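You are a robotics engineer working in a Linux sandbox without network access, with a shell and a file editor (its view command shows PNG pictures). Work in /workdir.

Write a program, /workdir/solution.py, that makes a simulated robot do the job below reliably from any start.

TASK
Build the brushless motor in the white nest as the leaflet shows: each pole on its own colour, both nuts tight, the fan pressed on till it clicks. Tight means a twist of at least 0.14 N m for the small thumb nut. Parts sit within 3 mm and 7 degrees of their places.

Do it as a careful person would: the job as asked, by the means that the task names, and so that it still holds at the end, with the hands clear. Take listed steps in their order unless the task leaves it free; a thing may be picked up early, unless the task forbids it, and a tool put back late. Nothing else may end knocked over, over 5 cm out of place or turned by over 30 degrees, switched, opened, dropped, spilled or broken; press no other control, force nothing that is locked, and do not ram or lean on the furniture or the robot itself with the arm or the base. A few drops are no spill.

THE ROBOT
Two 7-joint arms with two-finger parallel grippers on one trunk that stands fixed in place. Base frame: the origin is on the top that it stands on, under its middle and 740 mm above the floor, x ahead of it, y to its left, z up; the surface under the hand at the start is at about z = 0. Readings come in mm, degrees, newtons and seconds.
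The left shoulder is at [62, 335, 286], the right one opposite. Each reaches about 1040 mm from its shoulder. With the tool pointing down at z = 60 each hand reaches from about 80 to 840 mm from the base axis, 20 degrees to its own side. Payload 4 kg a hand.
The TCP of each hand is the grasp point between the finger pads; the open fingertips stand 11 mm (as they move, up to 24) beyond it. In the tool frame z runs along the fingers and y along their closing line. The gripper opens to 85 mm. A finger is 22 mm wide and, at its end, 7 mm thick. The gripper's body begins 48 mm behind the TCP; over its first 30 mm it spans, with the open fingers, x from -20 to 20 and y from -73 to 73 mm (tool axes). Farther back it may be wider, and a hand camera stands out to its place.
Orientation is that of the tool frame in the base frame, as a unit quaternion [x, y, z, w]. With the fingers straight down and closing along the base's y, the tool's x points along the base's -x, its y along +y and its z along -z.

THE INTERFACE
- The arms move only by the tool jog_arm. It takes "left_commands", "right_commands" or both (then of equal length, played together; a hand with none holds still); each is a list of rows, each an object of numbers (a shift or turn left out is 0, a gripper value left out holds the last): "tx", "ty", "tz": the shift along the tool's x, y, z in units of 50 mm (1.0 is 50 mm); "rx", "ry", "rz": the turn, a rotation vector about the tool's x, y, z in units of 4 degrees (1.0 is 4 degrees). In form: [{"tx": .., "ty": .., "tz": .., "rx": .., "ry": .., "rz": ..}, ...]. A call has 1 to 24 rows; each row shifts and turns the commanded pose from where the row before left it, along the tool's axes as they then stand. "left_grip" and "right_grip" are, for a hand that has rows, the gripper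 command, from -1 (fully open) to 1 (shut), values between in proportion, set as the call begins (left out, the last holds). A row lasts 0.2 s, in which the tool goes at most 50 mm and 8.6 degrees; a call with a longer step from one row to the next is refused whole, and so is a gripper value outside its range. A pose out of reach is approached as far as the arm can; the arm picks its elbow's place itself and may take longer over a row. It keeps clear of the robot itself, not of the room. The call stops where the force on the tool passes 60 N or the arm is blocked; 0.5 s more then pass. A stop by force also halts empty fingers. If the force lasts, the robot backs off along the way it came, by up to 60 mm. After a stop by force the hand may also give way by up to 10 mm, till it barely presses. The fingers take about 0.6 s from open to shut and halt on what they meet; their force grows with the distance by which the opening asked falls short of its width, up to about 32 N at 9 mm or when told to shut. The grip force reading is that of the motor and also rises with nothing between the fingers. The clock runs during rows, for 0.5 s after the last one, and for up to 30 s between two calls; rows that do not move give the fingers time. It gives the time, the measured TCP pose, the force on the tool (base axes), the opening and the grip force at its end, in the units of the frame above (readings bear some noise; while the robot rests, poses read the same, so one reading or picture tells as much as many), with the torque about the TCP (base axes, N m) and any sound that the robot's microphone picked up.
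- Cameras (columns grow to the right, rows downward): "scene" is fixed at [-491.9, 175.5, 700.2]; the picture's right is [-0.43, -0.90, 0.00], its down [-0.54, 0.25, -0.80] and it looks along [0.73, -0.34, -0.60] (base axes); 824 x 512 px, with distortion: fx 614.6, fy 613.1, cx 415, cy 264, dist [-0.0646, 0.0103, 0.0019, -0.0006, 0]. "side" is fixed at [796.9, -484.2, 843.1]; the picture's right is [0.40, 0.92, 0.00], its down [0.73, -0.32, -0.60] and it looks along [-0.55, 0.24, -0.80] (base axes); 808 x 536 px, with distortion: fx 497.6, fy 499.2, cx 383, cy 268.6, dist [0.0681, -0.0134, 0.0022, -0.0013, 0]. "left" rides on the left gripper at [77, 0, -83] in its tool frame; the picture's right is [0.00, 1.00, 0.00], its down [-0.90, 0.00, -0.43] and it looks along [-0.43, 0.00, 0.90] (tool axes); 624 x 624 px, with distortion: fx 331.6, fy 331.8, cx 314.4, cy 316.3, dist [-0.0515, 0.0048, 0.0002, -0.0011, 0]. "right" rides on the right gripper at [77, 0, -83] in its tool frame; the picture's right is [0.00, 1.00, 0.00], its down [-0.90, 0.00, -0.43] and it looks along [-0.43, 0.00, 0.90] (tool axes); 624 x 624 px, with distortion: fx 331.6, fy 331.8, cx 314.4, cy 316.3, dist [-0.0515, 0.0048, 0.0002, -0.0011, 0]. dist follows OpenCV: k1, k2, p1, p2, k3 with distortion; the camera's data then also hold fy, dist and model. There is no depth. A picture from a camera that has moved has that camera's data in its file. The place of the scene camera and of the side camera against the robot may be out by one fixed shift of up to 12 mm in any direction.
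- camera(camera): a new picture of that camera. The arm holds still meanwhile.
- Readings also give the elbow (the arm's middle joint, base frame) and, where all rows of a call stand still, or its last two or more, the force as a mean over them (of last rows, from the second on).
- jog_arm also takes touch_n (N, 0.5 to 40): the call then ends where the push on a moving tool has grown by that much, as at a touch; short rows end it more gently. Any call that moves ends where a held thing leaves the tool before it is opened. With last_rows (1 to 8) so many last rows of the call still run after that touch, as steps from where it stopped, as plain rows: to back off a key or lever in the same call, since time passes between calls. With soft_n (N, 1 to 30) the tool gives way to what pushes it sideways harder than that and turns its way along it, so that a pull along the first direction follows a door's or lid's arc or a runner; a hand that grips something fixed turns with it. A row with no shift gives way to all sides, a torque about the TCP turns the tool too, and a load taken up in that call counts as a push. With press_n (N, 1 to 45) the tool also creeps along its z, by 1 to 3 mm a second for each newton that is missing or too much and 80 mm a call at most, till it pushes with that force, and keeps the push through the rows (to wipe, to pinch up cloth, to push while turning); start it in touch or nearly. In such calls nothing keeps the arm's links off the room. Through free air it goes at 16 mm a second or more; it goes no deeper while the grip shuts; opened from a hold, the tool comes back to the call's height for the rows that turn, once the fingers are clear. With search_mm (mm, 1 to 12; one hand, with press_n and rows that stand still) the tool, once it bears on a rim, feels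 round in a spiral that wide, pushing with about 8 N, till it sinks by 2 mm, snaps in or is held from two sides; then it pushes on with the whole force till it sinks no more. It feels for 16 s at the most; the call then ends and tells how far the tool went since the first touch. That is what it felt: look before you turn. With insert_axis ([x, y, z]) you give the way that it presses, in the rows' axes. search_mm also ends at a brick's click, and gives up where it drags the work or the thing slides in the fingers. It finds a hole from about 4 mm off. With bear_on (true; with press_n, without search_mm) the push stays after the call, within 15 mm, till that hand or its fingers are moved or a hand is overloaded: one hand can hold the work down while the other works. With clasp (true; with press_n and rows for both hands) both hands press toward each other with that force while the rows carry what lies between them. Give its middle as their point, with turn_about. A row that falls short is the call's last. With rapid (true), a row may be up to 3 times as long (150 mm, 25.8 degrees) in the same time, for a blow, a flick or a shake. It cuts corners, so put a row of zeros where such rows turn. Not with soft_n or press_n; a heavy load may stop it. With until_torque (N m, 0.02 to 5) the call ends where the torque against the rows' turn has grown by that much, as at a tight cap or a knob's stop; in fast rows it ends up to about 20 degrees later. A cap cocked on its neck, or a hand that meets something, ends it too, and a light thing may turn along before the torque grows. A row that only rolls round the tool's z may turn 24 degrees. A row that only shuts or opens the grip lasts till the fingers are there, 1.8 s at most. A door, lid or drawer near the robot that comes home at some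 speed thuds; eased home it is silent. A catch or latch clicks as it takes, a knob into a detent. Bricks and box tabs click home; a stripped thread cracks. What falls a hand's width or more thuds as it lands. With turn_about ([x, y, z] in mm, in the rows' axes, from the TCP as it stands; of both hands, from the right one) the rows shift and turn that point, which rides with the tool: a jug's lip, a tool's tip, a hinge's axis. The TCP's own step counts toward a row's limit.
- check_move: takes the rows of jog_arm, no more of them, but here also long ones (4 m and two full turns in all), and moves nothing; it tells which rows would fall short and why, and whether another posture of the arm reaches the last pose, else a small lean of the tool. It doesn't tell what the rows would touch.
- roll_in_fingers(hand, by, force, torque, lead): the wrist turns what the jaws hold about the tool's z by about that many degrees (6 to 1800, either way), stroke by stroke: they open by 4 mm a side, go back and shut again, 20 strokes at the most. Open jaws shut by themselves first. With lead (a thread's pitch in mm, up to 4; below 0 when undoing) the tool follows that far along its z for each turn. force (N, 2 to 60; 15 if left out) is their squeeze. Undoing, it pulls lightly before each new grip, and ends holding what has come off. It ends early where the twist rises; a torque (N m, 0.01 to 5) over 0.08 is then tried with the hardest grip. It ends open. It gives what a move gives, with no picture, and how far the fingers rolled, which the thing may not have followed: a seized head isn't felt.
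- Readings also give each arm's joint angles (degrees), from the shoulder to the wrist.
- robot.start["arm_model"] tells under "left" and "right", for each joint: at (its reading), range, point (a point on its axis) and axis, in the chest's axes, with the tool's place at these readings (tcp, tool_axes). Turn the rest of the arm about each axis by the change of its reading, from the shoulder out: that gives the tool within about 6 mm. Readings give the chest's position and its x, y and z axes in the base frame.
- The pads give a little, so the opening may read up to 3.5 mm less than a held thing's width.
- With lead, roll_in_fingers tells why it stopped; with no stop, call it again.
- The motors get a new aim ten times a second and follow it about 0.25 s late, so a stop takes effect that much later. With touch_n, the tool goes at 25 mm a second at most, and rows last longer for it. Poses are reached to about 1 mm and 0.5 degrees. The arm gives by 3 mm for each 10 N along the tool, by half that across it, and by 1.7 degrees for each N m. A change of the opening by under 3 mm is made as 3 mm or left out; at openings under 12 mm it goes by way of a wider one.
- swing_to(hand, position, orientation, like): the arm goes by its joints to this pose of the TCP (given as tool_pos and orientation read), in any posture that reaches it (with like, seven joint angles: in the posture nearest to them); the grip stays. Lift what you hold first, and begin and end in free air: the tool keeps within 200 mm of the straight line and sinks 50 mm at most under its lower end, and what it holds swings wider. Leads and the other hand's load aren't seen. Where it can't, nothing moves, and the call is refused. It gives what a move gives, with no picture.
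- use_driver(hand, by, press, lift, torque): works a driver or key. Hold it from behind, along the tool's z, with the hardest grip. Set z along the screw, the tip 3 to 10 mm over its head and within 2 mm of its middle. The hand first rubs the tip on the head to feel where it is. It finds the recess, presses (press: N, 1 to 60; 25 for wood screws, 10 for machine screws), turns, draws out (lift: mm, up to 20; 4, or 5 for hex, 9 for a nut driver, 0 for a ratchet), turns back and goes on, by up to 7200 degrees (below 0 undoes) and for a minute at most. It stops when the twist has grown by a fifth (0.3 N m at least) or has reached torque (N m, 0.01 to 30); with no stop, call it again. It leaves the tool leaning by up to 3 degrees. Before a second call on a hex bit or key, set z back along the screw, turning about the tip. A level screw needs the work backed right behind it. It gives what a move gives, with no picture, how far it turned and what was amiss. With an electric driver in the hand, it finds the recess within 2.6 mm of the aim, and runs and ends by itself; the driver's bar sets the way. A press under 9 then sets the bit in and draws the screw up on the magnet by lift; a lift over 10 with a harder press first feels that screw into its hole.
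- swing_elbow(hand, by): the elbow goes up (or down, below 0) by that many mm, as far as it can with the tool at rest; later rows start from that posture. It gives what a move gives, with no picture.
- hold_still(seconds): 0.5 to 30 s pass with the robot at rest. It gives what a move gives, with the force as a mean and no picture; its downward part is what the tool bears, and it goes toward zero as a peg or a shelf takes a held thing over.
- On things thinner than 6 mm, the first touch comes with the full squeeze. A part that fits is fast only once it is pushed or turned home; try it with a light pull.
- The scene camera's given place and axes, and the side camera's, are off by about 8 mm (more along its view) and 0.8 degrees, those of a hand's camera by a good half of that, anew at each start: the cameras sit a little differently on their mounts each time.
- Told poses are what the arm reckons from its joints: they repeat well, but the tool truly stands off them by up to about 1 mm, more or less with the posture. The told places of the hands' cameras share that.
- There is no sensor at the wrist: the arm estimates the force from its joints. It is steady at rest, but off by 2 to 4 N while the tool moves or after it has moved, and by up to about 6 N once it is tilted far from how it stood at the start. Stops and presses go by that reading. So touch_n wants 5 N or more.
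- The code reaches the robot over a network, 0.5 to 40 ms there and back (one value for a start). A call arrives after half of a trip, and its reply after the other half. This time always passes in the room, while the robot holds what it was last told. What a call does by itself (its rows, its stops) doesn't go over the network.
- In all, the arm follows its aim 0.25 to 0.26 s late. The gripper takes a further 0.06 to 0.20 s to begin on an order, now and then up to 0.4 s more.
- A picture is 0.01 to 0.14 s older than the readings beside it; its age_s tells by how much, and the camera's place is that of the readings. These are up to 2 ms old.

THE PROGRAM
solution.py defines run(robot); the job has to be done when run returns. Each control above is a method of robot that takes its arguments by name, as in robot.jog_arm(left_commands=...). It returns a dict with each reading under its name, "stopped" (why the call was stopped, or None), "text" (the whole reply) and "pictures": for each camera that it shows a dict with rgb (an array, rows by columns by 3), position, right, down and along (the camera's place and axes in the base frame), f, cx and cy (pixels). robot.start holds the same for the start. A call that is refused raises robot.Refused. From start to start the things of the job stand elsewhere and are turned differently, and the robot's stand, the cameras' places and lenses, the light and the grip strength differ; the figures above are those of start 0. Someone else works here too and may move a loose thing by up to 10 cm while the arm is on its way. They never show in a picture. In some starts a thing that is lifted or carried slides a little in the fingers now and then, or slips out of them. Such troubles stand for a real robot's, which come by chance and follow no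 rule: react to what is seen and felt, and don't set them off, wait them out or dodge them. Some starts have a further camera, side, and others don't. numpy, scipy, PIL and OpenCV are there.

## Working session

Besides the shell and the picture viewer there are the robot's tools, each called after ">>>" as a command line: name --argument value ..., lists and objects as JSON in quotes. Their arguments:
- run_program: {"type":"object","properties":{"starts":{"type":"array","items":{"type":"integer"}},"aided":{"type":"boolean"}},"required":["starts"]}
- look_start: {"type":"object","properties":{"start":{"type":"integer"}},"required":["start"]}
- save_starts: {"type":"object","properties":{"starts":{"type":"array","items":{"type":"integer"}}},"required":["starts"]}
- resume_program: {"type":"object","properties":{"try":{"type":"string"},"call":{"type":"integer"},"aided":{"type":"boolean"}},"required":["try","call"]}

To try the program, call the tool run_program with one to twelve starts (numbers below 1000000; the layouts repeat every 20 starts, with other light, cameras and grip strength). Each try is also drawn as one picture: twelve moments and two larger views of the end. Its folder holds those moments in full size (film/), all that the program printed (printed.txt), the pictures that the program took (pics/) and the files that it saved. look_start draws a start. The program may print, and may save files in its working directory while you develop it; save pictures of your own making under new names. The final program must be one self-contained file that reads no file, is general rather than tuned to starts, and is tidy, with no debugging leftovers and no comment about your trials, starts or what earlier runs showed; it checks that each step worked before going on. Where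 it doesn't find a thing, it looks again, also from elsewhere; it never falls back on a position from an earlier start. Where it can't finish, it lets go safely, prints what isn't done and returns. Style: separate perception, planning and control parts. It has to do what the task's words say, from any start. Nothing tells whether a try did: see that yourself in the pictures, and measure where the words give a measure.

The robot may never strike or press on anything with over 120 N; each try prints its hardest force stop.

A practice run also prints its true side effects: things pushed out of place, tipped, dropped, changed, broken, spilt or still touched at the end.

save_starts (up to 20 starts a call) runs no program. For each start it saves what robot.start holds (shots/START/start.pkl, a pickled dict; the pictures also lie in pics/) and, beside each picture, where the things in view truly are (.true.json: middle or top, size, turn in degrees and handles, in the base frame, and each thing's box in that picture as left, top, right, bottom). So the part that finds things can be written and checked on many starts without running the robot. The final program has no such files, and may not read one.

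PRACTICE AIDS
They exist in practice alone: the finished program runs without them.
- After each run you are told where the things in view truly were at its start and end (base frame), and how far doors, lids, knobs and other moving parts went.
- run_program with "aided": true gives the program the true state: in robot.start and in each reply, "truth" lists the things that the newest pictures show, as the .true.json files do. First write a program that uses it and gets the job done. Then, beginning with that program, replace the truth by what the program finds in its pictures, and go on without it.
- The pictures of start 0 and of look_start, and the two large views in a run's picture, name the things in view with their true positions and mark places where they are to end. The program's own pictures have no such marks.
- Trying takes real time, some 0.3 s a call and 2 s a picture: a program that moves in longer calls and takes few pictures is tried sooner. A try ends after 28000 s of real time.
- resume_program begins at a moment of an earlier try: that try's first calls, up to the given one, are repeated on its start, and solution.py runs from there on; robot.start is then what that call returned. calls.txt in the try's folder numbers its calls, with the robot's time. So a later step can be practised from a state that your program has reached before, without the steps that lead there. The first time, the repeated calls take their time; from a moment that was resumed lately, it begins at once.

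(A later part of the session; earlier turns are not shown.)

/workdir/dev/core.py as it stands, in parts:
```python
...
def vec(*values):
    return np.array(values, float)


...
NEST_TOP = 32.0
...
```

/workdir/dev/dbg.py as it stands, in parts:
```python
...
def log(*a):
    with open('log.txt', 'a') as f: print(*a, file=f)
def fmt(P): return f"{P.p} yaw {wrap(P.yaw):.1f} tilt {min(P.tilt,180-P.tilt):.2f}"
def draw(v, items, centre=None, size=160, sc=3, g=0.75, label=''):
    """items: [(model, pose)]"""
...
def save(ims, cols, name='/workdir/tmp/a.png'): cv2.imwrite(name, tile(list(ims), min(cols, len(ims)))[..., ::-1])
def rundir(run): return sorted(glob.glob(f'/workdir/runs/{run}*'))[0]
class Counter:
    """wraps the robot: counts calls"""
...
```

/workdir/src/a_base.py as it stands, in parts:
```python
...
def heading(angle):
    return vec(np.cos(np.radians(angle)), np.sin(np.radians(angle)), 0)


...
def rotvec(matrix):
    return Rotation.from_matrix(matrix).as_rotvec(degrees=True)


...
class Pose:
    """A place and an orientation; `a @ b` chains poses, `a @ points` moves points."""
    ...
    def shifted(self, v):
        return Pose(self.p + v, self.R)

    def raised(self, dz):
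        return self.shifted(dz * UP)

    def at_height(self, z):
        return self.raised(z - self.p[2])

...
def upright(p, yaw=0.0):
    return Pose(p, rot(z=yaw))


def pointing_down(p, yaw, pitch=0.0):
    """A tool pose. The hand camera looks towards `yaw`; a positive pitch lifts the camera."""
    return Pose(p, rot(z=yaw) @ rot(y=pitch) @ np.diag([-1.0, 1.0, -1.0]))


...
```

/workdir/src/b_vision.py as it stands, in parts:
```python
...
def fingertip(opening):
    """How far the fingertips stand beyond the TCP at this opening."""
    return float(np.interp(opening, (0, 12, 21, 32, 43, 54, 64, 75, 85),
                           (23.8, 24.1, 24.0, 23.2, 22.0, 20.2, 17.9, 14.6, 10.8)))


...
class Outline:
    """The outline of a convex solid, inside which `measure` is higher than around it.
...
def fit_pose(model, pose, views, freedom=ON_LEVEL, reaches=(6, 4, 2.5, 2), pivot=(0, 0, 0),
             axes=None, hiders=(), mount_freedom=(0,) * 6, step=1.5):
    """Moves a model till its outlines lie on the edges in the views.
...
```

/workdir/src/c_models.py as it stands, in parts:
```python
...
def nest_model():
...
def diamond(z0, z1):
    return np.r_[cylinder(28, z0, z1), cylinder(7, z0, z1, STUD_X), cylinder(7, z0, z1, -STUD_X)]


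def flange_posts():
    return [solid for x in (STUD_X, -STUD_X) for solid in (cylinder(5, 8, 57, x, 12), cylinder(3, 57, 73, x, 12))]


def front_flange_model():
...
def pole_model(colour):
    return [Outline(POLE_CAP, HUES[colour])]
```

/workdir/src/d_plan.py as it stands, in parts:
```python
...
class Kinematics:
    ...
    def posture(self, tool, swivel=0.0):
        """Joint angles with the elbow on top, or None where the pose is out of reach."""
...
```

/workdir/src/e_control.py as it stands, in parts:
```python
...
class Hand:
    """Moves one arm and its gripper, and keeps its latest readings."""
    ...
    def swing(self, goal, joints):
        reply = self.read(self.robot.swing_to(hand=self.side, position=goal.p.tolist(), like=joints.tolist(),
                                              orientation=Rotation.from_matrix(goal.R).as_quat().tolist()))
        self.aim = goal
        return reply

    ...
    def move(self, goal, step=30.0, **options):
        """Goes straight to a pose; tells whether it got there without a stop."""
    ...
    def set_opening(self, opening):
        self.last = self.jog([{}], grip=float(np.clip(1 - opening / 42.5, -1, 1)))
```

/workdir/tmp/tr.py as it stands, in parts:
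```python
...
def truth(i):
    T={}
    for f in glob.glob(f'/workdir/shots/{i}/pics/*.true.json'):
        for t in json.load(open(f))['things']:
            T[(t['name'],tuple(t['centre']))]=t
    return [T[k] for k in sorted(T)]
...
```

```bash
cd /workdir && ls runs shots/14 shots/14/pics start0/pics; cat tmp/tr.py; python3 -c "
import sys; sys.path.insert(0,'tmp')
from tr import *
t=truth(14)
print(type(t))
for x in (t.items() if isinstance(t,dict) else t): print(x)
"; cat runs/008_start14/log.txt
```

```text
runs:
002_start3
003_start14
004_start14
005_start14
006_start14
007_start14
008_start14

shots/14:
pics
start.pkl

shots/14/pics:
000_left.json
000_left.png
000_left.true.json
000_right.json
000_right.png
000_right.true.json
000_scene.json
000_scene.png
000_scene.true.json
000_side.json
000_side.png
000_side.true.json

start0/pics:
000_left.json
000_left.png
000_right.json
000_right.png
000_scene.json
000_scene.png
000_side.json
000_side.png
import json,glob
def truth(i):
    T={}
    for f in glob.glob(f'/workdir/shots/{i}/pics/*.true.json'):
        for t in json.load(open(f))['things']:
            T[(t['name'],tuple(t['centre']))]=t
    return [T[k] for k in sorted(T)]
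if __name__=='__main__':
  for i in range(20):
    print('---',i)
    s=''
    for t in truth(i):
        ex={k:v for k,v in t.items() if k not in('name','centre','size','yaw','tilt','foot_top_z','box')}
        s+=f"{t['name'].replace(' stator','').replace('small thumb ','')} {[int(c) for c in t['centre']]} y{int(t['yaw'])}"+(f" TILT{t['tilt']} {t['size']} {t['foot_top_z']}" if t['tilt'] else '')+(str(ex) if ex else '')+'; '
    print(s)
<class 'list'>
{'name': 'blue stator pole', 'centre': [277.0, -284.0, 18.0], 'size': [12.0, 24.0, 36.0], 'yaw': 29.0, 'tilt': 0, 'foot_top_z': [0.0, 36.0]}
{'name': 'blue stator pole', 'centre': [404.0, -129.0, 18.0], 'size': [12.0, 24.0, 36.0], 'yaw': -155.0, 'tilt': 0, 'foot_top_z': [0.0, 36.0]}
{'name': 'connection ring', 'centre': [190.0, 93.0, 6.0], 'size': [48.0, 48.0, 12.0], 'yaw': -4.0, 'tilt': 0, 'foot_top_z': [0.0, 12.0]}
{'name': 'cooling fan', 'centre': [208.0, 236.0, 8.0], 'size': [44.0, 44.0, 15.0], 'yaw': 4.0, 'tilt': 0, 'foot_top_z': [0.0, 15.0]}
{'name': 'front flange', 'centre': [375.0, 300.0, 36.0], 'size': [86.0, 56.0, 72.0], 'yaw': -21.0, 'tilt': 0, 'foot_top_z': [0.0, 73.0], 'box': [303, 84, 363, 189]}
{'name': 'leaflet', 'centre': [638.0, 73.0, 133.0], 'size': [420.0, 193.0, 265.0], 'yaw': -77.0, 'tilt': 0, 'foot_top_z': [0.0, 265.0], 'box': [-17, 267, 327, 647]}
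{'name': 'magnet rotor', 'centre': [395.0, 175.0, 56.0], 'size': [23.0, 23.0, 100.0], 'yaw': -90.0, 'tilt': 0, 'foot_top_z': [6.0, 106.0], 'box': [156, 152, 205, 184]}
{'name': 'rear bearing', 'centre': [314.0, 181.0, 4.0], 'size': [22.0, 22.0, 7.0], 'yaw': 28.0, 'tilt': 0, 'foot_top_z': [0.0, 7.0], 'box': [185, 52, 213, 84]}
{'name': 'rear flange', 'centre': [188.0, -247.0, 5.0], 'size': [86.0, 56.0, 9.0], 'yaw': 1.0, 'tilt': 0, 'foot_top_z': [0.0, 9.0]}
{'name': 'red stator pole', 'centre': [313.0, -338.0, 18.0], 'size': [12.0, 24.0, 36.0], 'yaw': 81.0, 'tilt': 0, 'foot_top_z': [0.0, 36.0]}
{'name': 'red stator pole', 'centre': [439.0, -225.0, 18.0], 'size': [12.0, 24.0, 36.0], 'yaw': -102.0, 'tilt': 0, 'foot_top_z': [0.0, 36.0]}
{'name': 'small thumb nut', 'centre': [189.0, 8.0, 7.0], 'size': [20.0, 20.0, 13.0], 'yaw': 4.0, 'tilt': 0, 'foot_top_z': [0.0, 13.0]}
{'name': 'small thumb nut', 'centre': [216.0, -82.0, 7.0], 'size': [20.0, 20.0, 13.0], 'yaw': 51.0, 'tilt': 0, 'foot_top_z': [0.0, 13.0]}
{'name': 'stator housing', 'centre': [365.0, 456.0, 24.0], 'size': [56.0, 56.0, 48.0], 'yaw': -3.0, 'tilt': 0, 'foot_top_z': [0.0, 48.0], 'box': [462, 90, 555, 168]}
{'name': 'yellow stator pole', 'centre': [247.0, -109.0, 6.0], 'size': [12.0, 24.0, 36.0], 'yaw': 5.0, 'tilt': 90, 'foot_top_z': [0.0, 12.0]}
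{'name': 'yellow stator pole', 'centre': [420.0, 32.0, 18.0], 'size': [12.0, 24.0, 36.0], 'yaw': -75.0, 'tilt': 0, 'foot_top_z': [0.0, 36.0], 'box': [38, 184, 79, 213]}
left [300.    50.63   0.  ] yaw 90.0 tilt 0.00 1.0 [-0.31  3.31  3.09] [-0.03 -0.2   0.22]
swing err [-0.4 -0.4 -0.3]
14 [0, 0, 0] ok aim [375. 300. 150.] err [-0.3 -0.5 -0.3] F [ 0.3 -2.4  0.4] w 85.3 t 42.4
15 [0.3, 0, 0] ok aim [375.3 300.  150. ] err [-0.6 -0.5 -0.3] F [ 0.3 -2.4  0.3] w 85.3 t 43.1
16 [0.3, 0, 0] ok aim [375.6 300.  150. ] err [ 0.  -0.3 -0.2] F [-0.2 -1.1  0.1] w 85.3 t 43.8
17 [0.3, 0, 0] ok aim [375.9 300.  150. ] err [-0.4 -0.2 -0.3] F [-0.2 -1.1  0.1] w 85.3 t 44.5
18 [0, 0.3, 0] ok aim [375.9 300.3 150. ] err [-0.2  0.2 -0.4] F [-0.2 -0.6 -0.7] w 85.3 t 45.3
19 [0, 0.3, 0] ok aim [375.9 300.6 150. ] err [-0.2 -0.3 -0.4] F [-0.2 -0.6 -0.8] w 85.3 t 46.0
20 [-0.5, -0.5, 0] ok aim [375.4 300.1 150. ] err [ 0.3  0.3 -0.4] F [-0.2 -0.6 -0.7] w 85.3 t 46.7
21 [0, 0, -5] ok aim [375.4 300.1 145. ] err [-0.2  0.4 -0.2] F [ 0.4 -0.6  0.8] w 85.3 t 47.4
22 [0, 0, -5] ok aim [375.4 300.1 140. ] err [-0.1  0.5  0. ] F [0.4 1.3 0.8] w 85.3 t 48.2
23 [0, 0, 5] ok aim [375.4 300.1 145. ] err [ 0.1  0.5 -0.3] F [-0.6  0.6 -0.9] w 85.3 t 48.9
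24  ok aim [303.11 327.59 110.  ] err [-0.11 -0.19 -0.5 ] F [ 1.4 -1.7 -0.4] w 85.3 t 50.0
flange [374.59 300.59   0.  ] yaw -20.8 tilt 0.00 0.5359281437125748
26  ok aim [374.59 300.59 110.  ] err [ 0.91 -0.59 -0.2 ] F [-0.8 -0.7  1.7] w 85.3 t 51.2
28  ok aim [374.59 300.59  20.94] err [-0.09  0.01 -0.94] F [ 0.1 -1.2  0.1] w 70.3 t 53.5
29  ok aim [374.59 300.59  20.94] err [-0.59 -0.09  0.16] F [-0.5 -0.6  0.5] w 70.3 t 54.2
grip 56.1 [-0.39 -0.09  0.26] [-0.6 -0.7  0. ]
31  ok aim [374.59 300.59  50.94] err [ 0.41 -0.49  0.26] F [-0.5 -0.4 -1.5] w 56.1 t 56.5
held [-0.25  0.19 21.2 ] [ 0.34 -0.19 21.2 ] 0.6101083032490975
33  ok aim [374.59 300.59 150.  ] err [-0.49  0.01  1.  ] F [ 0.2 -0.7 -1.5] w 56.1 t 57.9
35  ok aim [299.77  50.97  65.2 ] err [-0.37  0.13 -0.4 ] F [0.6 0.6 0. ] w 56.1 t 61.8
held [-0.26  0.19 21.2 ] [ 0.34 -0.19 21.2 ] 0.604982206405694
37 seat stopped in row 11 (left hand): the force on the tool changed aim [299.77  50.97  49.2 ] err [ 0.03 -0.27  3.9 ] F [ 0.5 -0.1  1.3] w 56.1 t 64.6
[ 0.03 -0.27 -0.1 ]
39  ok aim [299.77  50.97 143.2 ] err [0.03 0.03 0.2 ] F [ 0.4 -1.1 -0.6] w 69.9 t 66.9
40  ok aim [299.83 127.97 143.2 ] err [-0.03  1.13  0.3 ] F [ 0.4 -1.2  0.2] w 69.9 t 68.0
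seated [299.58  50.49  32.  ] yaw -89.7 tilt 0.00 0.5075528700906344 [([300.0, 50.0, 68.0], -90.0, 0)]
calls 41
```

View /workdir/start0/pics/000_scene.png

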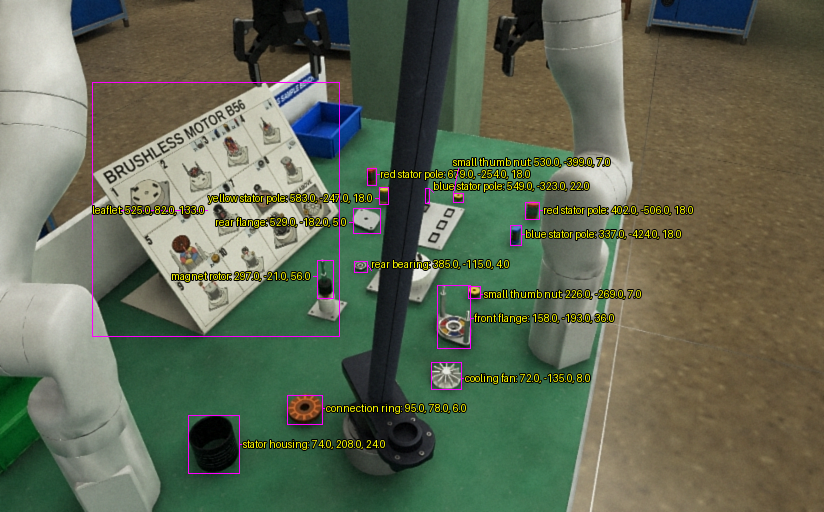

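View /workdir/start0/pics/000_side.png

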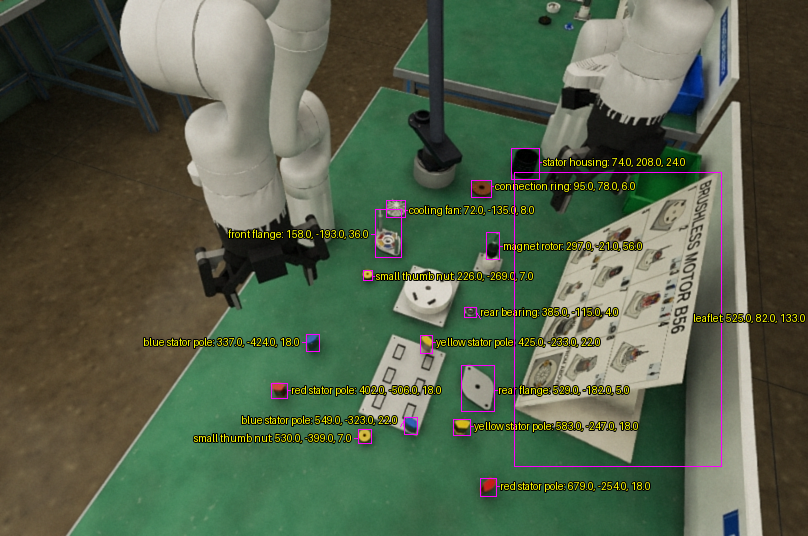

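```bash
cd /workdir && cat > dev/exp.py <<'EOF'
from dbg import *
class X:
    def __init__(s, robot, state=None):
        s.ims = []; s.shots = []
        if state:
            st = pickle.load(open(rundir(state) + '/state.pkl', 'rb'))
            s.robot = Counter(robot, st['n']); s.H = st['H']; s.S = st['S']
            for h in s.H.values(): h.robot = s.robot
        else:
            s.robot = Counter(robot); s.H = {k: Hand(s.robot, k, robot.start) for k in ('left', 'right')}; s.S = {}
    def sw(s, h, P):
        h.swing(P, h.arm.posture(P))
    def mv(s, h, P, tag='', **k):
        ok = h.move(P, **k)
        if tag or not ok: log(s.robot.n, tag, 'ok' if ok else h.last['stopped'][:60], 'aim', P.p, 'err', h.pose.p - P.p, 'F', h.force, 'w', h.opening, 't', h.last['time_s'], s.sound(h.last))
        return ok
    def sound(s, r): return {k: v for k, v in r.items() if 'sound' in k or 'hear' in k} or ''
    def look(s, h):
        v = h.look(); s.shots.append(v); return v
    def park(s, h): s.sw(h, pointing_down([200, 600 * h.arm.sign, 300], -120 * h.arm.sign))
    def end(s, cols=4):
        if s.ims: save(s.ims, cols, 'dbg.png'); save(s.ims, cols)
        log('calls', s.robot.n)
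        for h in s.H.values(): h.robot = None; h.last = None
        pickle.dump(dict(H=s.H, S=s.S, n=s.robot.n, shots=s.shots), open('state.pkl', 'wb'))
def load(run): return pickle.load(open(rundir(run) + '/state.pkl', 'rb'))
EOF
cat > solution.py <<'EOF'
import sys
sys.path.insert(0, '/workdir/dev')
from exp import *
def run(robot):
    x = X(robot); H = x.H; sw, mv = x.sw, x.mv
    x.park(H['left'])
    nests = x.S['nests'] = {}
    for s in ('right', 'left'):
        h = H[s]; c = vec(300, 50, 0); y0 = 180
        sw(h, pointing_down(c + [0, 0, 250], y0))
        V = []
        for d, z, yaw in ((0, 130, 110), (0, 90, 180), (50, 150, 180), (-50, 150, 180), (0, 130, 250)):
            sw(h, pointing_down(c + [0, d, z], yaw)); V.append(x.look(h))
        f = fit_pose(nest_model(), upright(c, 90), V, reaches=(14, 10, 7, 5, 3, 2, 2), mount_freedom=(4, 4, 4, .5, .5, .5))
        log(s, fmt(f.pose), f.score, h.mount.true.p - h.mount.told.p, rotvec(h.mount.true.R @ h.mount.told.R.T)); nests[s] = f.pose
        if s == 'right': x.park(h)
    h = H['left']; nest = nests['left']
    P = pointing_down(vec(375, 300, 110) + 77 * heading(159), 159); sw(h, P); v = x.look(h)
    f = fit_pose(front_flange_model(), upright([375, 300, 0], -21), [v]); log('flange', fmt(f.pose), f.score)
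    G = pointing_down(f.pose.p + [0, 0, fingertip(56) + 1.2], f.pose.yaw + 180)
    mv(h, G.at_height(110)); h.set_opening(70); mv(h, G); mv(h, G)
    h.set_opening(0); log('grip', h.opening, h.pose.p - G.p, h.force)
    held = h.pose.inv @ f.pose
    mv(h, G.at_height(150))
    T = pointing_down(nest.p + [0, 0, 150], nest.yaw); sw(h, T)
    T = upright(nest.p + [0, 0, NEST_TOP], nest.yaw + 180) @ held.inv
    T = pointing_down(T.p, T.yaw)
    mv(h, T.raised(12))
    mv(h, T.raised(-4), 'seat', step=1.5, touch_n=8); log(h.pose.p - T.p)
    h.set_opening(70); mv(h, T.raised(120))
    for yaw, off, z in ((180, 77, 120), (180, 0, 110), (120, 40, 120), (240, 40, 120)):
        sw(h, pointing_down(nest.p + [0, 0, z] + off * heading(yaw), yaw)); v = x.look(h)
        x.ims.append(draw(v, [], centre=nest.p + [0, 0, 45], size=200, sc=3))
    # first pole: yellow (420,32) yaw -75
    p0 = upright([420, 32, 0], -75); yaw = p0.yaw - 90
    sw(h, pointing_down(p0.p + [0, 0, 150] + 77 * heading(yaw), yaw)); mv(h, pointing_down(p0.p + [0, 0, 150] + 20 * heading(yaw), yaw))
    v = x.look(h); f = fit_pose(pole_model('yellow'), p0, [v]); log('pole', fmt(f.pose), f.score); x.ims.append(draw(v, [(pole_model('yellow'), f.pose)], size=100, sc=6))
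    mv(h, pointing_down(p0.p + [0, 0, 75] + 20 * heading(yaw), yaw))
    v = x.look(h); f = fit_pose(pole_model('yellow'), p0, [v]); log('pole', fmt(f.pose), f.score); x.ims.append(draw(v, [(pole_model('yellow'), f.pose)], size=100, sc=6))
    G = pointing_down(f.pose.p + [0, 0, 36 - 5 + fingertip(12)], f.pose.yaw - 90)
    h.set_opening(30); mv(h, G.raised(10)); mv(h, G, 'at pole'); v = x.look(h);  x.ims.append(draw(v, [(pole_model('yellow'), f.pose)], size=100, sc=6))
    h.set_opening(0); log('grip', h.opening, h.pose.p - G.p, h.force, h.last['left_grasp_force'])
    held = h.pose.inv @ f.pose
    mv(h, G.raised(30), 'lift'); v = x.look(h)
    f = fit_pose(pole_model('yellow'), v.tool @ held, [v]); log('held', (v.tool.inv @ f.pose).p, held.p, f.score); x.ims.append(draw(v, [(pole_model('yellow'), f.pose)], size=100, sc=6))
    x.S['held'] = v.tool.inv @ f.pose
    x.end()
EOF
```

```text
(no output)
```

>>> run_program --starts '[14]' --aided true

```text
start 14: the program ran to its end; ended at 114 s after 57 calls; force stops 0; side effects: bl pole2 is still touched; picture: runs/009_start14/film.png
truly, at the start (base frame, mm): front flange middle [375.0, 300.0, 36.0], turned -21.0 degrees; red stator pole middle [313.0, -338.0, 18.0], turned 81.0 degrees; yellow stator pole middle [420.0, 32.0, 18.0], turned -75.0 degrees; blue stator pole middle [277.0, -284.0, 18.0], turned 29.0 degrees; red stator pole middle [439.0, -225.0, 18.0], turned -102.0 degrees; yellow stator pole middle [247.0, -109.0, 6.0], turned 5.0 degrees; blue stator pole middle [404.0, -129.0, 18.0], turned -155.0 degrees; magnet rotor middle [395.0, 175.0, 56.0], turned -90.0 degrees; connection ring middle [190.0, 93.0, 6.0], turned -4.0 degrees; stator housing middle [365.0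, 456.0, 24.0], turned -3.0 degrees; rear bearing middle [314.0, 181.0, 4.0], turned 28.0 degrees; rear flange middle [188.0, -247.0, 5.0], turned 1.0 degrees; small thumb nut middle [189.0, 8.0, 7.0], turned 4.0 degrees; small thumb nut middle [216.0, -82.0, 7.0], turned 51.0 degrees; cooling fan middle [208.0, 236.0, 8.0], turned 4.0 degrees; leaflet middle [638.0, 73.0, 133.0], turned -77.0 degrees
truly, at the end (base frame, mm): front flange middle [300.0, 50.0, 68.0], turned -90.0 degrees; red stator pole middle [313.0, -338.0, 18.0], turned 81.0 degrees; yellow stator pole middle [419.0, 31.0, 48.0], turned -75.0 degrees; blue stator pole middle [277.0, -284.0, 18.0], turned 29.0 degrees; red stator pole middle [439.0, -225.0, 18.0], turned -102.0 degrees; yellow stator pole middle [247.0, -109.0, 6.0], turned 5.0 degrees; blue stator pole middle [404.0, -129.0, 18.0], turned -155.0 degrees; magnet rotor middle [395.0, 175.0, 56.0], turned -90.0 degrees; connection ring middle [190.0, 93.0, 6.0], turned -4.0 degrees; stator housing middle [365.0, 456.0, 24.0], turned -3.0 degrees; rear bearing middle [314.0, 181.0, 4.0], turned 28.0 degrees; rear flange middle [188.0, -247.0, 5.0], turned 1.0 degrees; small thumb nut middle [189.0, 8.0, 7.0], turned 4.0 degrees; small thumb nut middle [216.0, -82.0, 7.0], turned 51.0 degrees; cooling fan middle [208.0, 236.0, 8.0], turned 4.0 degrees; leaflet middle [638.0, 73.0, 133.0], turned -77.0 degrees
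```

```bash
cd /workdir && cat runs/009*/log.txt
```

```text
right [301.27  50.98   0.  ] yaw 89.9 tilt 0.00 1.0 [ 0.24  1.04 -4.48] [-0.13 -0.1  -0.07]
left [299.98  50.59   0.  ] yaw 90.2 tilt 0.00 1.0 [-1.15  3.11  2.51] [-0.08  0.12  0.08]
flange [374.57 300.5    0.  ] yaw -20.5 tilt 0.00 0.6121212121212121
grip 56.1 [-0.27  0.2   0.26] [ 0.8 -0.4  3. ]
35 seat stopped in row 11 (left hand): the force on the tool changed aim [300.07  50.91  49.2 ] err [ 0.03 -0.31  3.8 ] F [1.3 0.2 1.8] w 56.1 t 83.5 
[ 0.03 -0.31 -0.2 ]
pole [419.69  32.21   0.  ] yaw -74.7 tilt 0.00 1.0
pole [419.24  32.39   0.  ] yaw -74.5 tilt 0.00 1.0
53 at pole ok aim [419.24  32.39  55.1 ] err [ 0.16  0.11 -0.2 ] F [-0.9  0.2 -1. ] w 30.0 t 112.0 
grip 12.0 [0.16 0.21 0.  ] [-0.9  0.5 -0.7] 40.8
56 lift ok aim [419.24  32.39  85.1 ] err [-0.24  0.11 -0.2 ] F [ 0.9 -1.3 -0.3] w 12.0 t 113.9 
held [-0.91  0.36 55.1 ] [-0.13  0.39 55.1 ] 0.8837209302325582
calls 57
```

View /workdir/tmp/a.png

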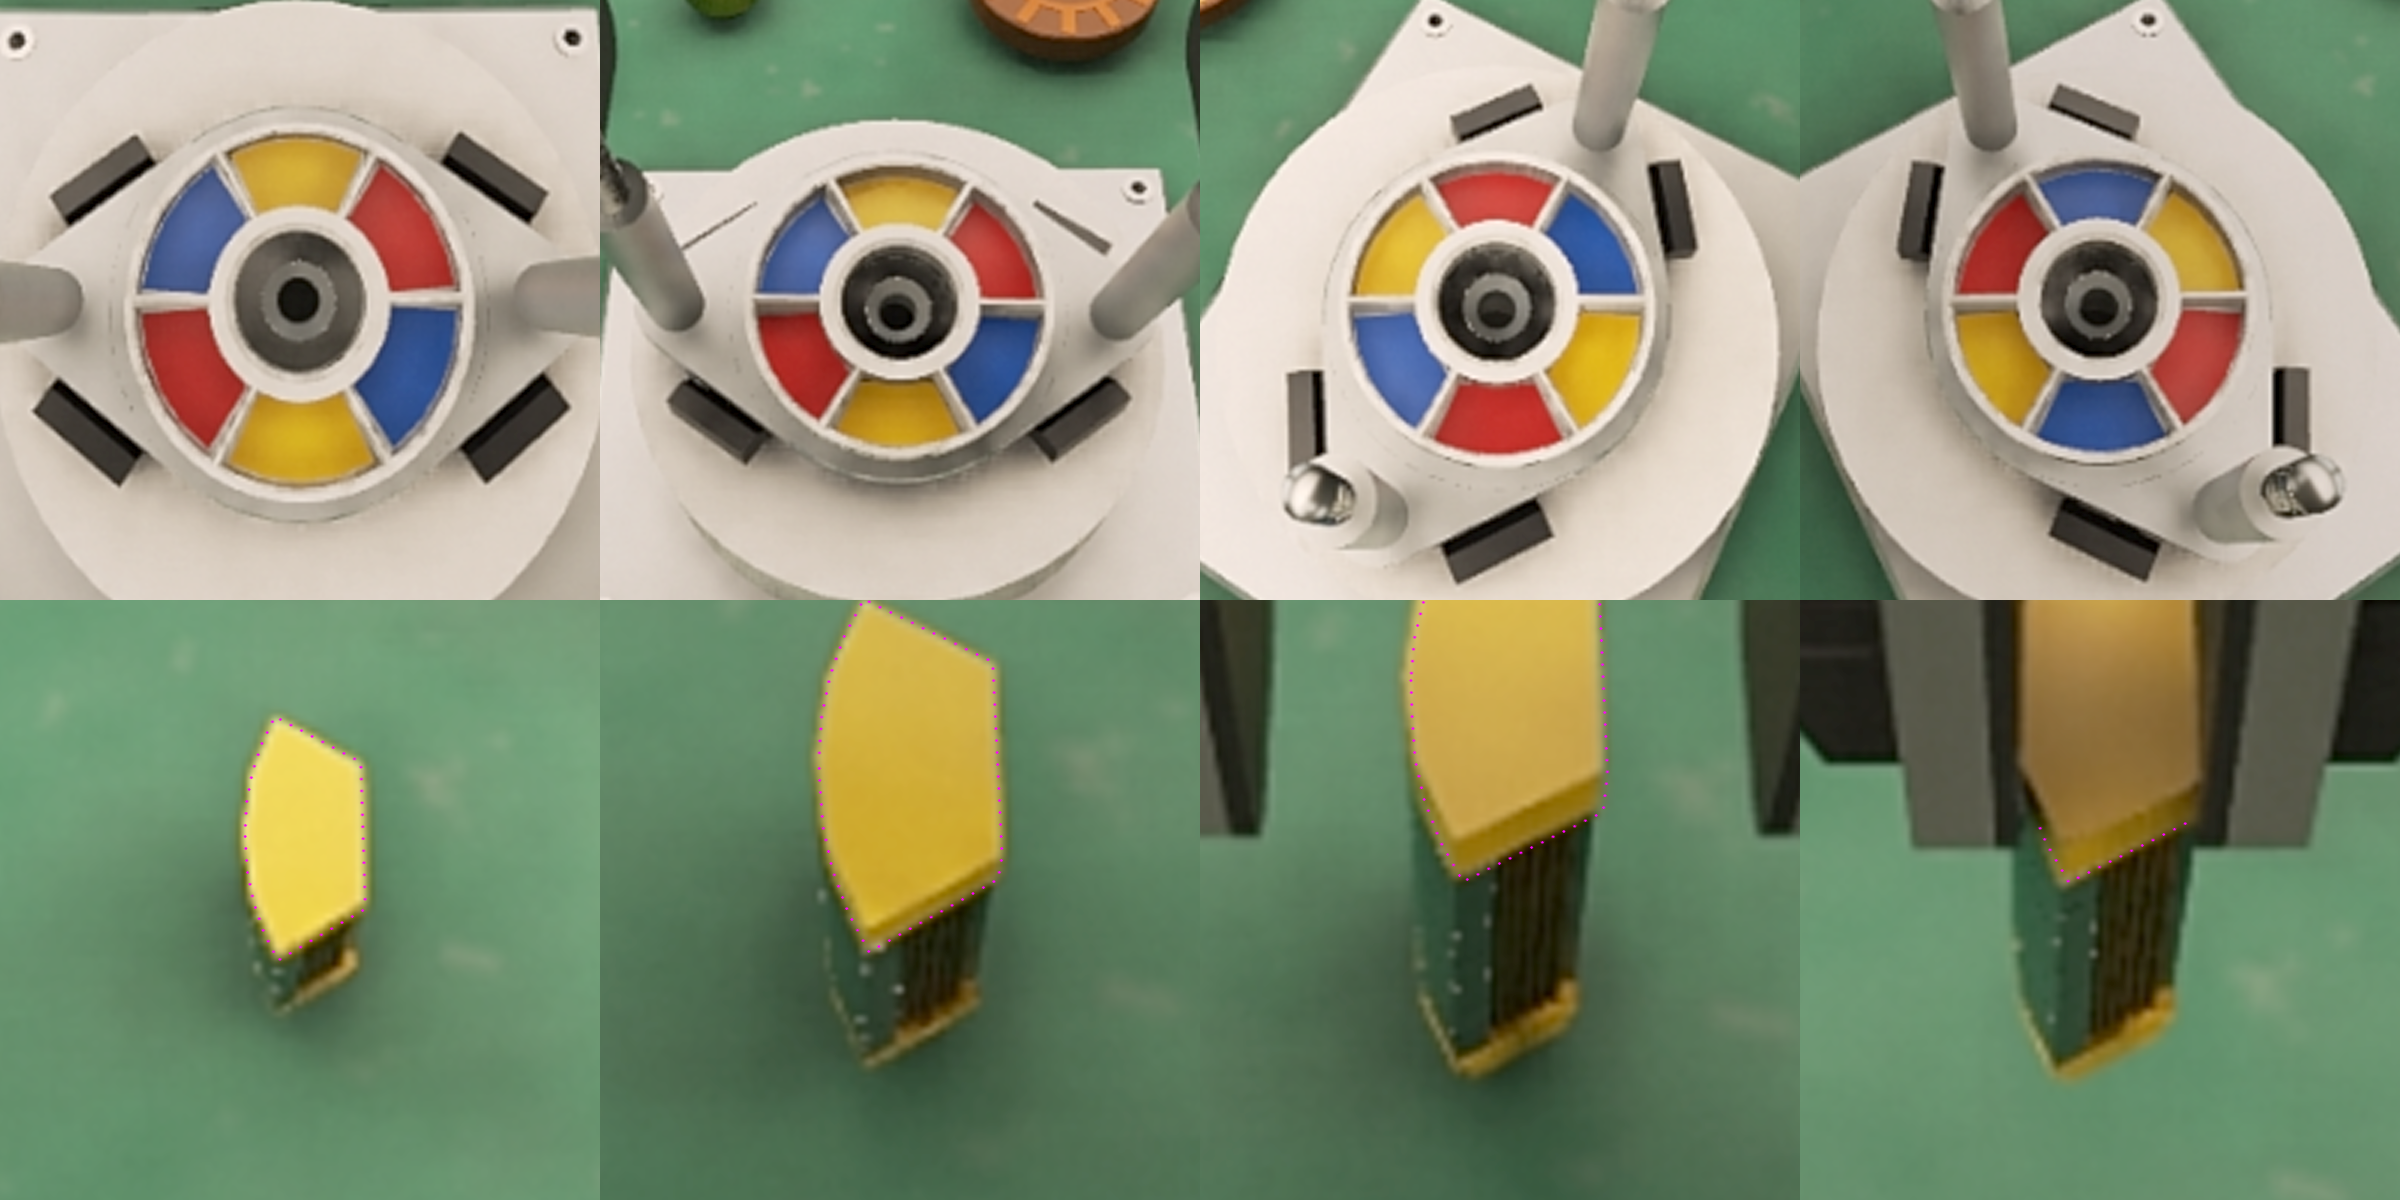

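```bash
cd /workdir && cat > solution.py <<'EOF'
import sys
sys.path.insert(0, '/workdir/dev')
from exp import *
def run(robot):
    x = X(robot, '009'); H = x.H; sw, mv = x.sw, x.mv
    h = H['left']; nest = x.S['nests']['left']; held = x.S['held']
    held = Pose([-0.4, 0.1, 55.1], pointing_down([0,0,0], -90).R.T)
    mv(h, h.aim.at_height(150))
    a = nest.yaw + 90
    slot = upright(nest.p + POLE_RADIUS * heading(a) + [0, 0, NEST_TOP + 8], a)
    T = slot @ held.inv; log('T', fmt(T), h.arm.posture(T))
    sw(h, T.raised(60))
    mv(h, T.raised(12), 'above'); v = x.look(h)
    fl = upright(nest.p + [0, 0, NEST_TOP], nest.yaw)
    f = fit_pose(pole_model('yellow'), v.tool @ held, [v]); log('held', (v.tool.inv @ f.pose).p, f.score)
    g = fit_pose(nest_model(), nest, [v], hiders=flange_posts() and [fl @ s for s in flange_posts() + [diamond(0, 8)]]); log('nest', fmt(g.pose), g.score)
    x.ims.append(draw(v, [(pole_model('yellow'), f.pose), (front_flange_model(), fl), (nest_model(), g.pose)], size=200, sc=4))
    for d in ((0, 0), (1, 0), (-1, 0), (0, 1), (0, -1), (2, 0), (-2, 0), (0, 2), (0, -2), (0, 0)):
        off = slot.R @ vec(*d, 0)
        mv(h, T.raised(9).shifted(off))
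        mv(h, T.raised(-2).shifted(off), step=1.5, touch_n=6)
        v = x.look(h); f = fit_pose(pole_model('yellow'), v.tool @ held, [v])
        log(d, 'rel', slot.R.T @ (h.pose.p - T.p), 'F', h.force, 'held', (v.tool.inv @ f.pose).p, x.sound(h.last), x.robot.tr('yellow'))
        x.ims.append(draw(v, [(pole_model('yellow'), f.pose)], size=200, sc=4, label=str(d)))
        if d != (0,0) or len(x.ims) < 3: mv(h, h.aim.at_height(T.p[2] + 9))
    log(h.last['text'])
    x.end()
EOF
```

```text
(no output)
```

>>> resume_program --try "009_start14" --call 57 --aided true

```text
start 14: the program ran to its end; ended at 156 s after 43 calls; force stops 0; side effects: none; picture: runs/010_start14/film.png
truly, at the start (base frame, mm): front flange middle [375.0, 300.0, 36.0], turned -21.0 degrees; red stator pole middle [313.0, -338.0, 18.0], turned 81.0 degrees; yellow stator pole middle [420.0, 32.0, 18.0], turned -75.0 degrees; blue stator pole middle [277.0, -284.0, 18.0], turned 29.0 degrees; red stator pole middle [439.0, -225.0, 18.0], turned -102.0 degrees; yellow stator pole middle [247.0, -109.0, 6.0], turned 5.0 degrees; blue stator pole middle [404.0, -129.0, 18.0], turned -155.0 degrees; magnet rotor middle [395.0, 175.0, 56.0], turned -90.0 degrees; connection ring middle [190.0, 93.0, 6.0], turned -4.0 degrees; stator housing middle [365.0, 456.0, 24.0], turned -3.0 degrees; rear bearing middle [314.0, 181.0, 4.0], turned 28.0 degrees; rear flange middle [188.0, -247.0, 5.0], turned 1.0 degrees; small thumb nut middle [189.0, 8.0, 7.0], turned 4.0 degrees; small thumb nut middle [216.0, -82.0, 7.0], turned 51.0 degrees; cooling fan middle [208.0, 236.0, 8.0], turned 4.0 degrees; leaflet middle [638.0, 73.0, 133.0], turned -77.0 degrees
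truly, at the end (base frame, mm): front flange middle [300.0, 50.0, 68.0], turned -90.0 degrees; red stator pole middle [313.0, -338.0, 18.0], turned 81.0 degrees; yellow stator pole middle [183.0, 43.0, 6.0], turned -165.0 degrees; blue stator pole middle [277.0, -284.0, 18.0], turned 29.0 degrees; red stator pole middle [439.0, -225.0, 18.0], turned -102.0 degrees; yellow stator pole middle [247.0, -109.0, 6.0], turned 5.0 degrees; blue stator pole middle [404.0, -129.0, 18.0], turned -155.0 degrees; magnet rotor middle [395.0, 175.0, 56.0], turned -90.0 degrees; connection ring middle [190.0, 93.0, 6.0], turned -4.0 degrees; stator housing middle [365.0, 456.0, 24.0], turned -3.0 degrees; rear bearing middle [314.0, 181.0, 4.0], turned 28.0 degrees; rear flange middle [188.0, -247.0, 5.0], turned 1.0 degrees; small thumb nut middle [189.0, 8.0, 7.0], turned 4.0 degrees; small thumb nut middle [216.0, -82.0, 7.0], turned 51.0 degrees; cooling fan middle [208.0, 236.0, 8.0], turned 4.0 degrees; leaflet middle [638.0, 73.0, 133.0], turned -77.0 degrees
```

```bash
cd /workdir && cat runs/010*/log.txt | cut -c1-300; cat runs/010*/calls.txt | sed -n 55,66p | cut -c1-250; python3 -c "
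import cv2; a=cv2.imread('tmp/a.png'); cv2.imwrite('tmp/a.png', cv2.resize(a,None,fx=.5,fy=.5,interpolation=cv2.INTER_AREA))"
```

```text
T [281.08  50.13  95.1 ] yaw 90.2 tilt 0.00 [ 51.47  25.5    0.   120.63   0.    33.87  38.35]
60 above ok aim [281.08  50.13 107.1 ] err [-0.38  0.07 -0.2 ] F [ 0.7  0.5 -0.3] w 12.0 t 121.4 
held [ 0.85  0.86 55.1 ] 0.8292682926829268
nest [299.89  50.9    0.  ] yaw 90.2 tilt 0.00 0.7916666666666666
63  stopped in row 4 (left hand): the force on the tool changed  aim [281.08  50.13  93.1 ] err [-0.08 -0.23  9.1 ] F [ 0.9 -0.5  1.4] w 0.0 t 123.6 
(0, 0) rel [ 0.15 -0.19  6.52] F [ 0.9 -0.5  1.4] held [-0.4  0.1 55.1]  [([198.0, 42.0, 11.0], 86.0, 92), ([247.0, -109.0, 6.0], 5.0, 90)]
(1, 0) rel [ 0.6  -0.16 -2.21] F [0.9 0.4 0.5] held [-0.4  0.1 55.1]  [([183.0, 43.0, 6.0], -165.0, 90), ([247.0, -109.0, 6.0], 5.0, 90)]
(-1, 0) rel [-1.18 -0.47 -2.6 ] F [ 0.  -0.2  0.5] held [-0.4  0.1 55.1]  [([183.0, 43.0, 6.0], -165.0, 90), ([247.0, -109.0, 6.0], 5.0, 90)]
(0, 1) rel [ 0.04  0.61 -3.29] F [ 0.2 -0.4  0.7] held [-0.4  0.1 55.1]  [([183.0, 43.0, 6.0], -165.0, 90), ([247.0, -109.0, 6.0], 5.0, 90)]
(0, -1) rel [-0.35 -1.15 -3.52] F [ 0.7 -0.3  0.8] held [-0.4  0.1 55.1]  [([183.0, 43.0, 6.0], -165.0, 90), ([247.0, -109.0, 6.0], 5.0, 90)]
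(2, 0) rel [ 1.95 -0.37 -3.21] F [-0.2 -0.5 -0.5] held [-0.4  0.1 55.1]  [([183.0, 43.0, 6.0], -165.0, 90), ([247.0, -109.0, 6.0], 5.0, 90)]
(-2, 0) rel [-1.9  -0.15 -2.92] F [ 0.  -0.4  1.2] held [-0.4  0.1 55.1]  [([183.0, 43.0, 6.0], -165.0, 90), ([247.0, -109.0, 6.0], 5.0, 90)]
(0, 2) rel [-0.27  1.71 -3.59] F [ 0.1 -0.5  1.1] held [-0.4  0.1 55.1]  [([183.0, 43.0, 6.0], -165.0, 90), ([247.0, -109.0, 6.0], 5.0, 90)]
(0, -2) rel [ 0.12 -2.14 -4.33] F [ 1.  -1.3  1.4] held [-0.4  0.1 55.1]  [([183.0, 43.0, 6.0], -165.0, 90), ([247.0, -109.0, 6.0], 5.0, 90)]
(0, 0) rel [-0.38 -0.15 -3.72] F [-0.2  0.2  1.3] held [-0.4  0.1 55.1]  [([183.0, 43.0, 6.0], -165.0, 90), ([247.0, -109.0, 6.0], 5.0, 90)]
time_s: 156.2
left_tool_pos: [281.1, 49.8, 92.1]
left_orientation: [0.708, -0.706, 0.001, -0.001]
left_wrist_force: [-0.2, 0.2, 1.3]
left_wrist_torque: [-0.12, -0.14, 0.03]
left_gripper_width: 0.0
left_grasp_force: 30.7
left_joint angles: [51.3, 25.9, -0.4, 120.8, 0.5, 33.2, 37.9]
left_elbow: [178.9, 190.0, 663.9]
right_tool_pos: [200.0, -599.8, 300.2]
right_orientation: [0.865, -0.502, -0.002, -0.001]
right_wrist_force: [0.5, 0.4, -0.1]
right_wrist_torque: [0.13, -0.09, 0.07]
right_gripper_width: 85.3
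right_grasp_force: 0.0
right_joint angles: [-46.0, 0.3, 17.1, 107.6, -0.1, 72.2, 2.8]
right_elbow: [59.1, -337.1, 707.0]
left joints allow a turn about the tool's z of: [210.0, -280.0]
chest position: [0.2, -0.1, 285.7]
chest axes: [[1.0, 0.0, 0.0], [0.0, 1.0, 0.0], [0.0, 0.0, 1.0]]
calls 100
55 113.2 s jog_arm
56 113.9 s jog_arm
57 113.9 s camera
58 115.1 s jog_arm
59 120.5 s swing_to
60 121.4 s jog_arm
61 121.4 s camera
62 122.2 s jog_arm
63 123.6 s jog_arm
64 123.6 s camera
65 124.4 s jog_arm
66 125.1 s jog_arm
```

View /workdir/tmp/a.png

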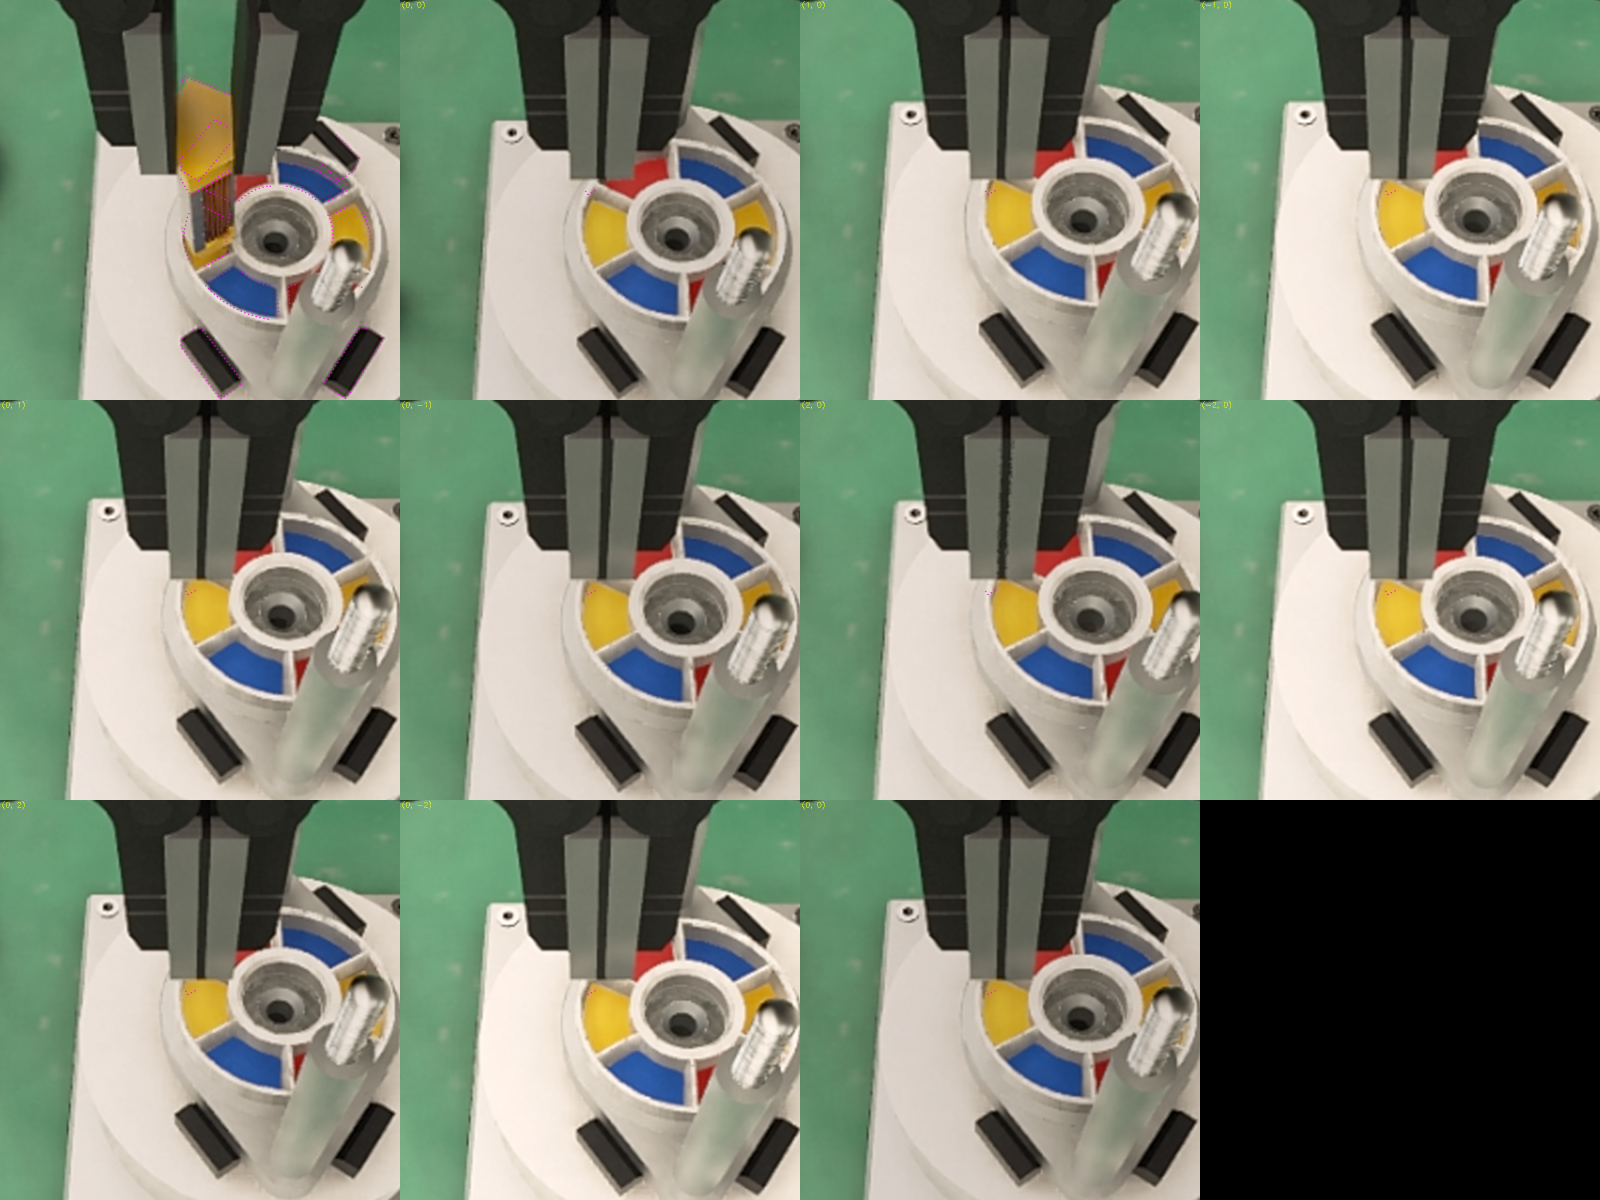

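```bash
cd /workdir && cat > tmp/t1.py <<'EOF'
import sys; sys.path.insert(0,'/workdir/dev')
from exp import *
a=load('009'); b=load('010')
v1=a['shots'][-1]; v2=b['shots'][0]
held = Pose([-0.4, 0.1, 55.1], pointing_down([0,0,0], -90).R.T)
m=[Outline(POLE_CAP,LIGHT),Outline(POLE_COLLAR,LIGHT)]
ims=[draw(v,[(m,v.tool@held)],centre=v.tool@[0,0,30],size=130,sc=6) for v in (v1,v2)]
ims+=[draw(v,[],centre=v.tool@[0,0,30],size=130,sc=6) for v in (v1,v2)]
save(ims,2)
EOF
python3 tmp/t1.py
```

```text
(no output)
```

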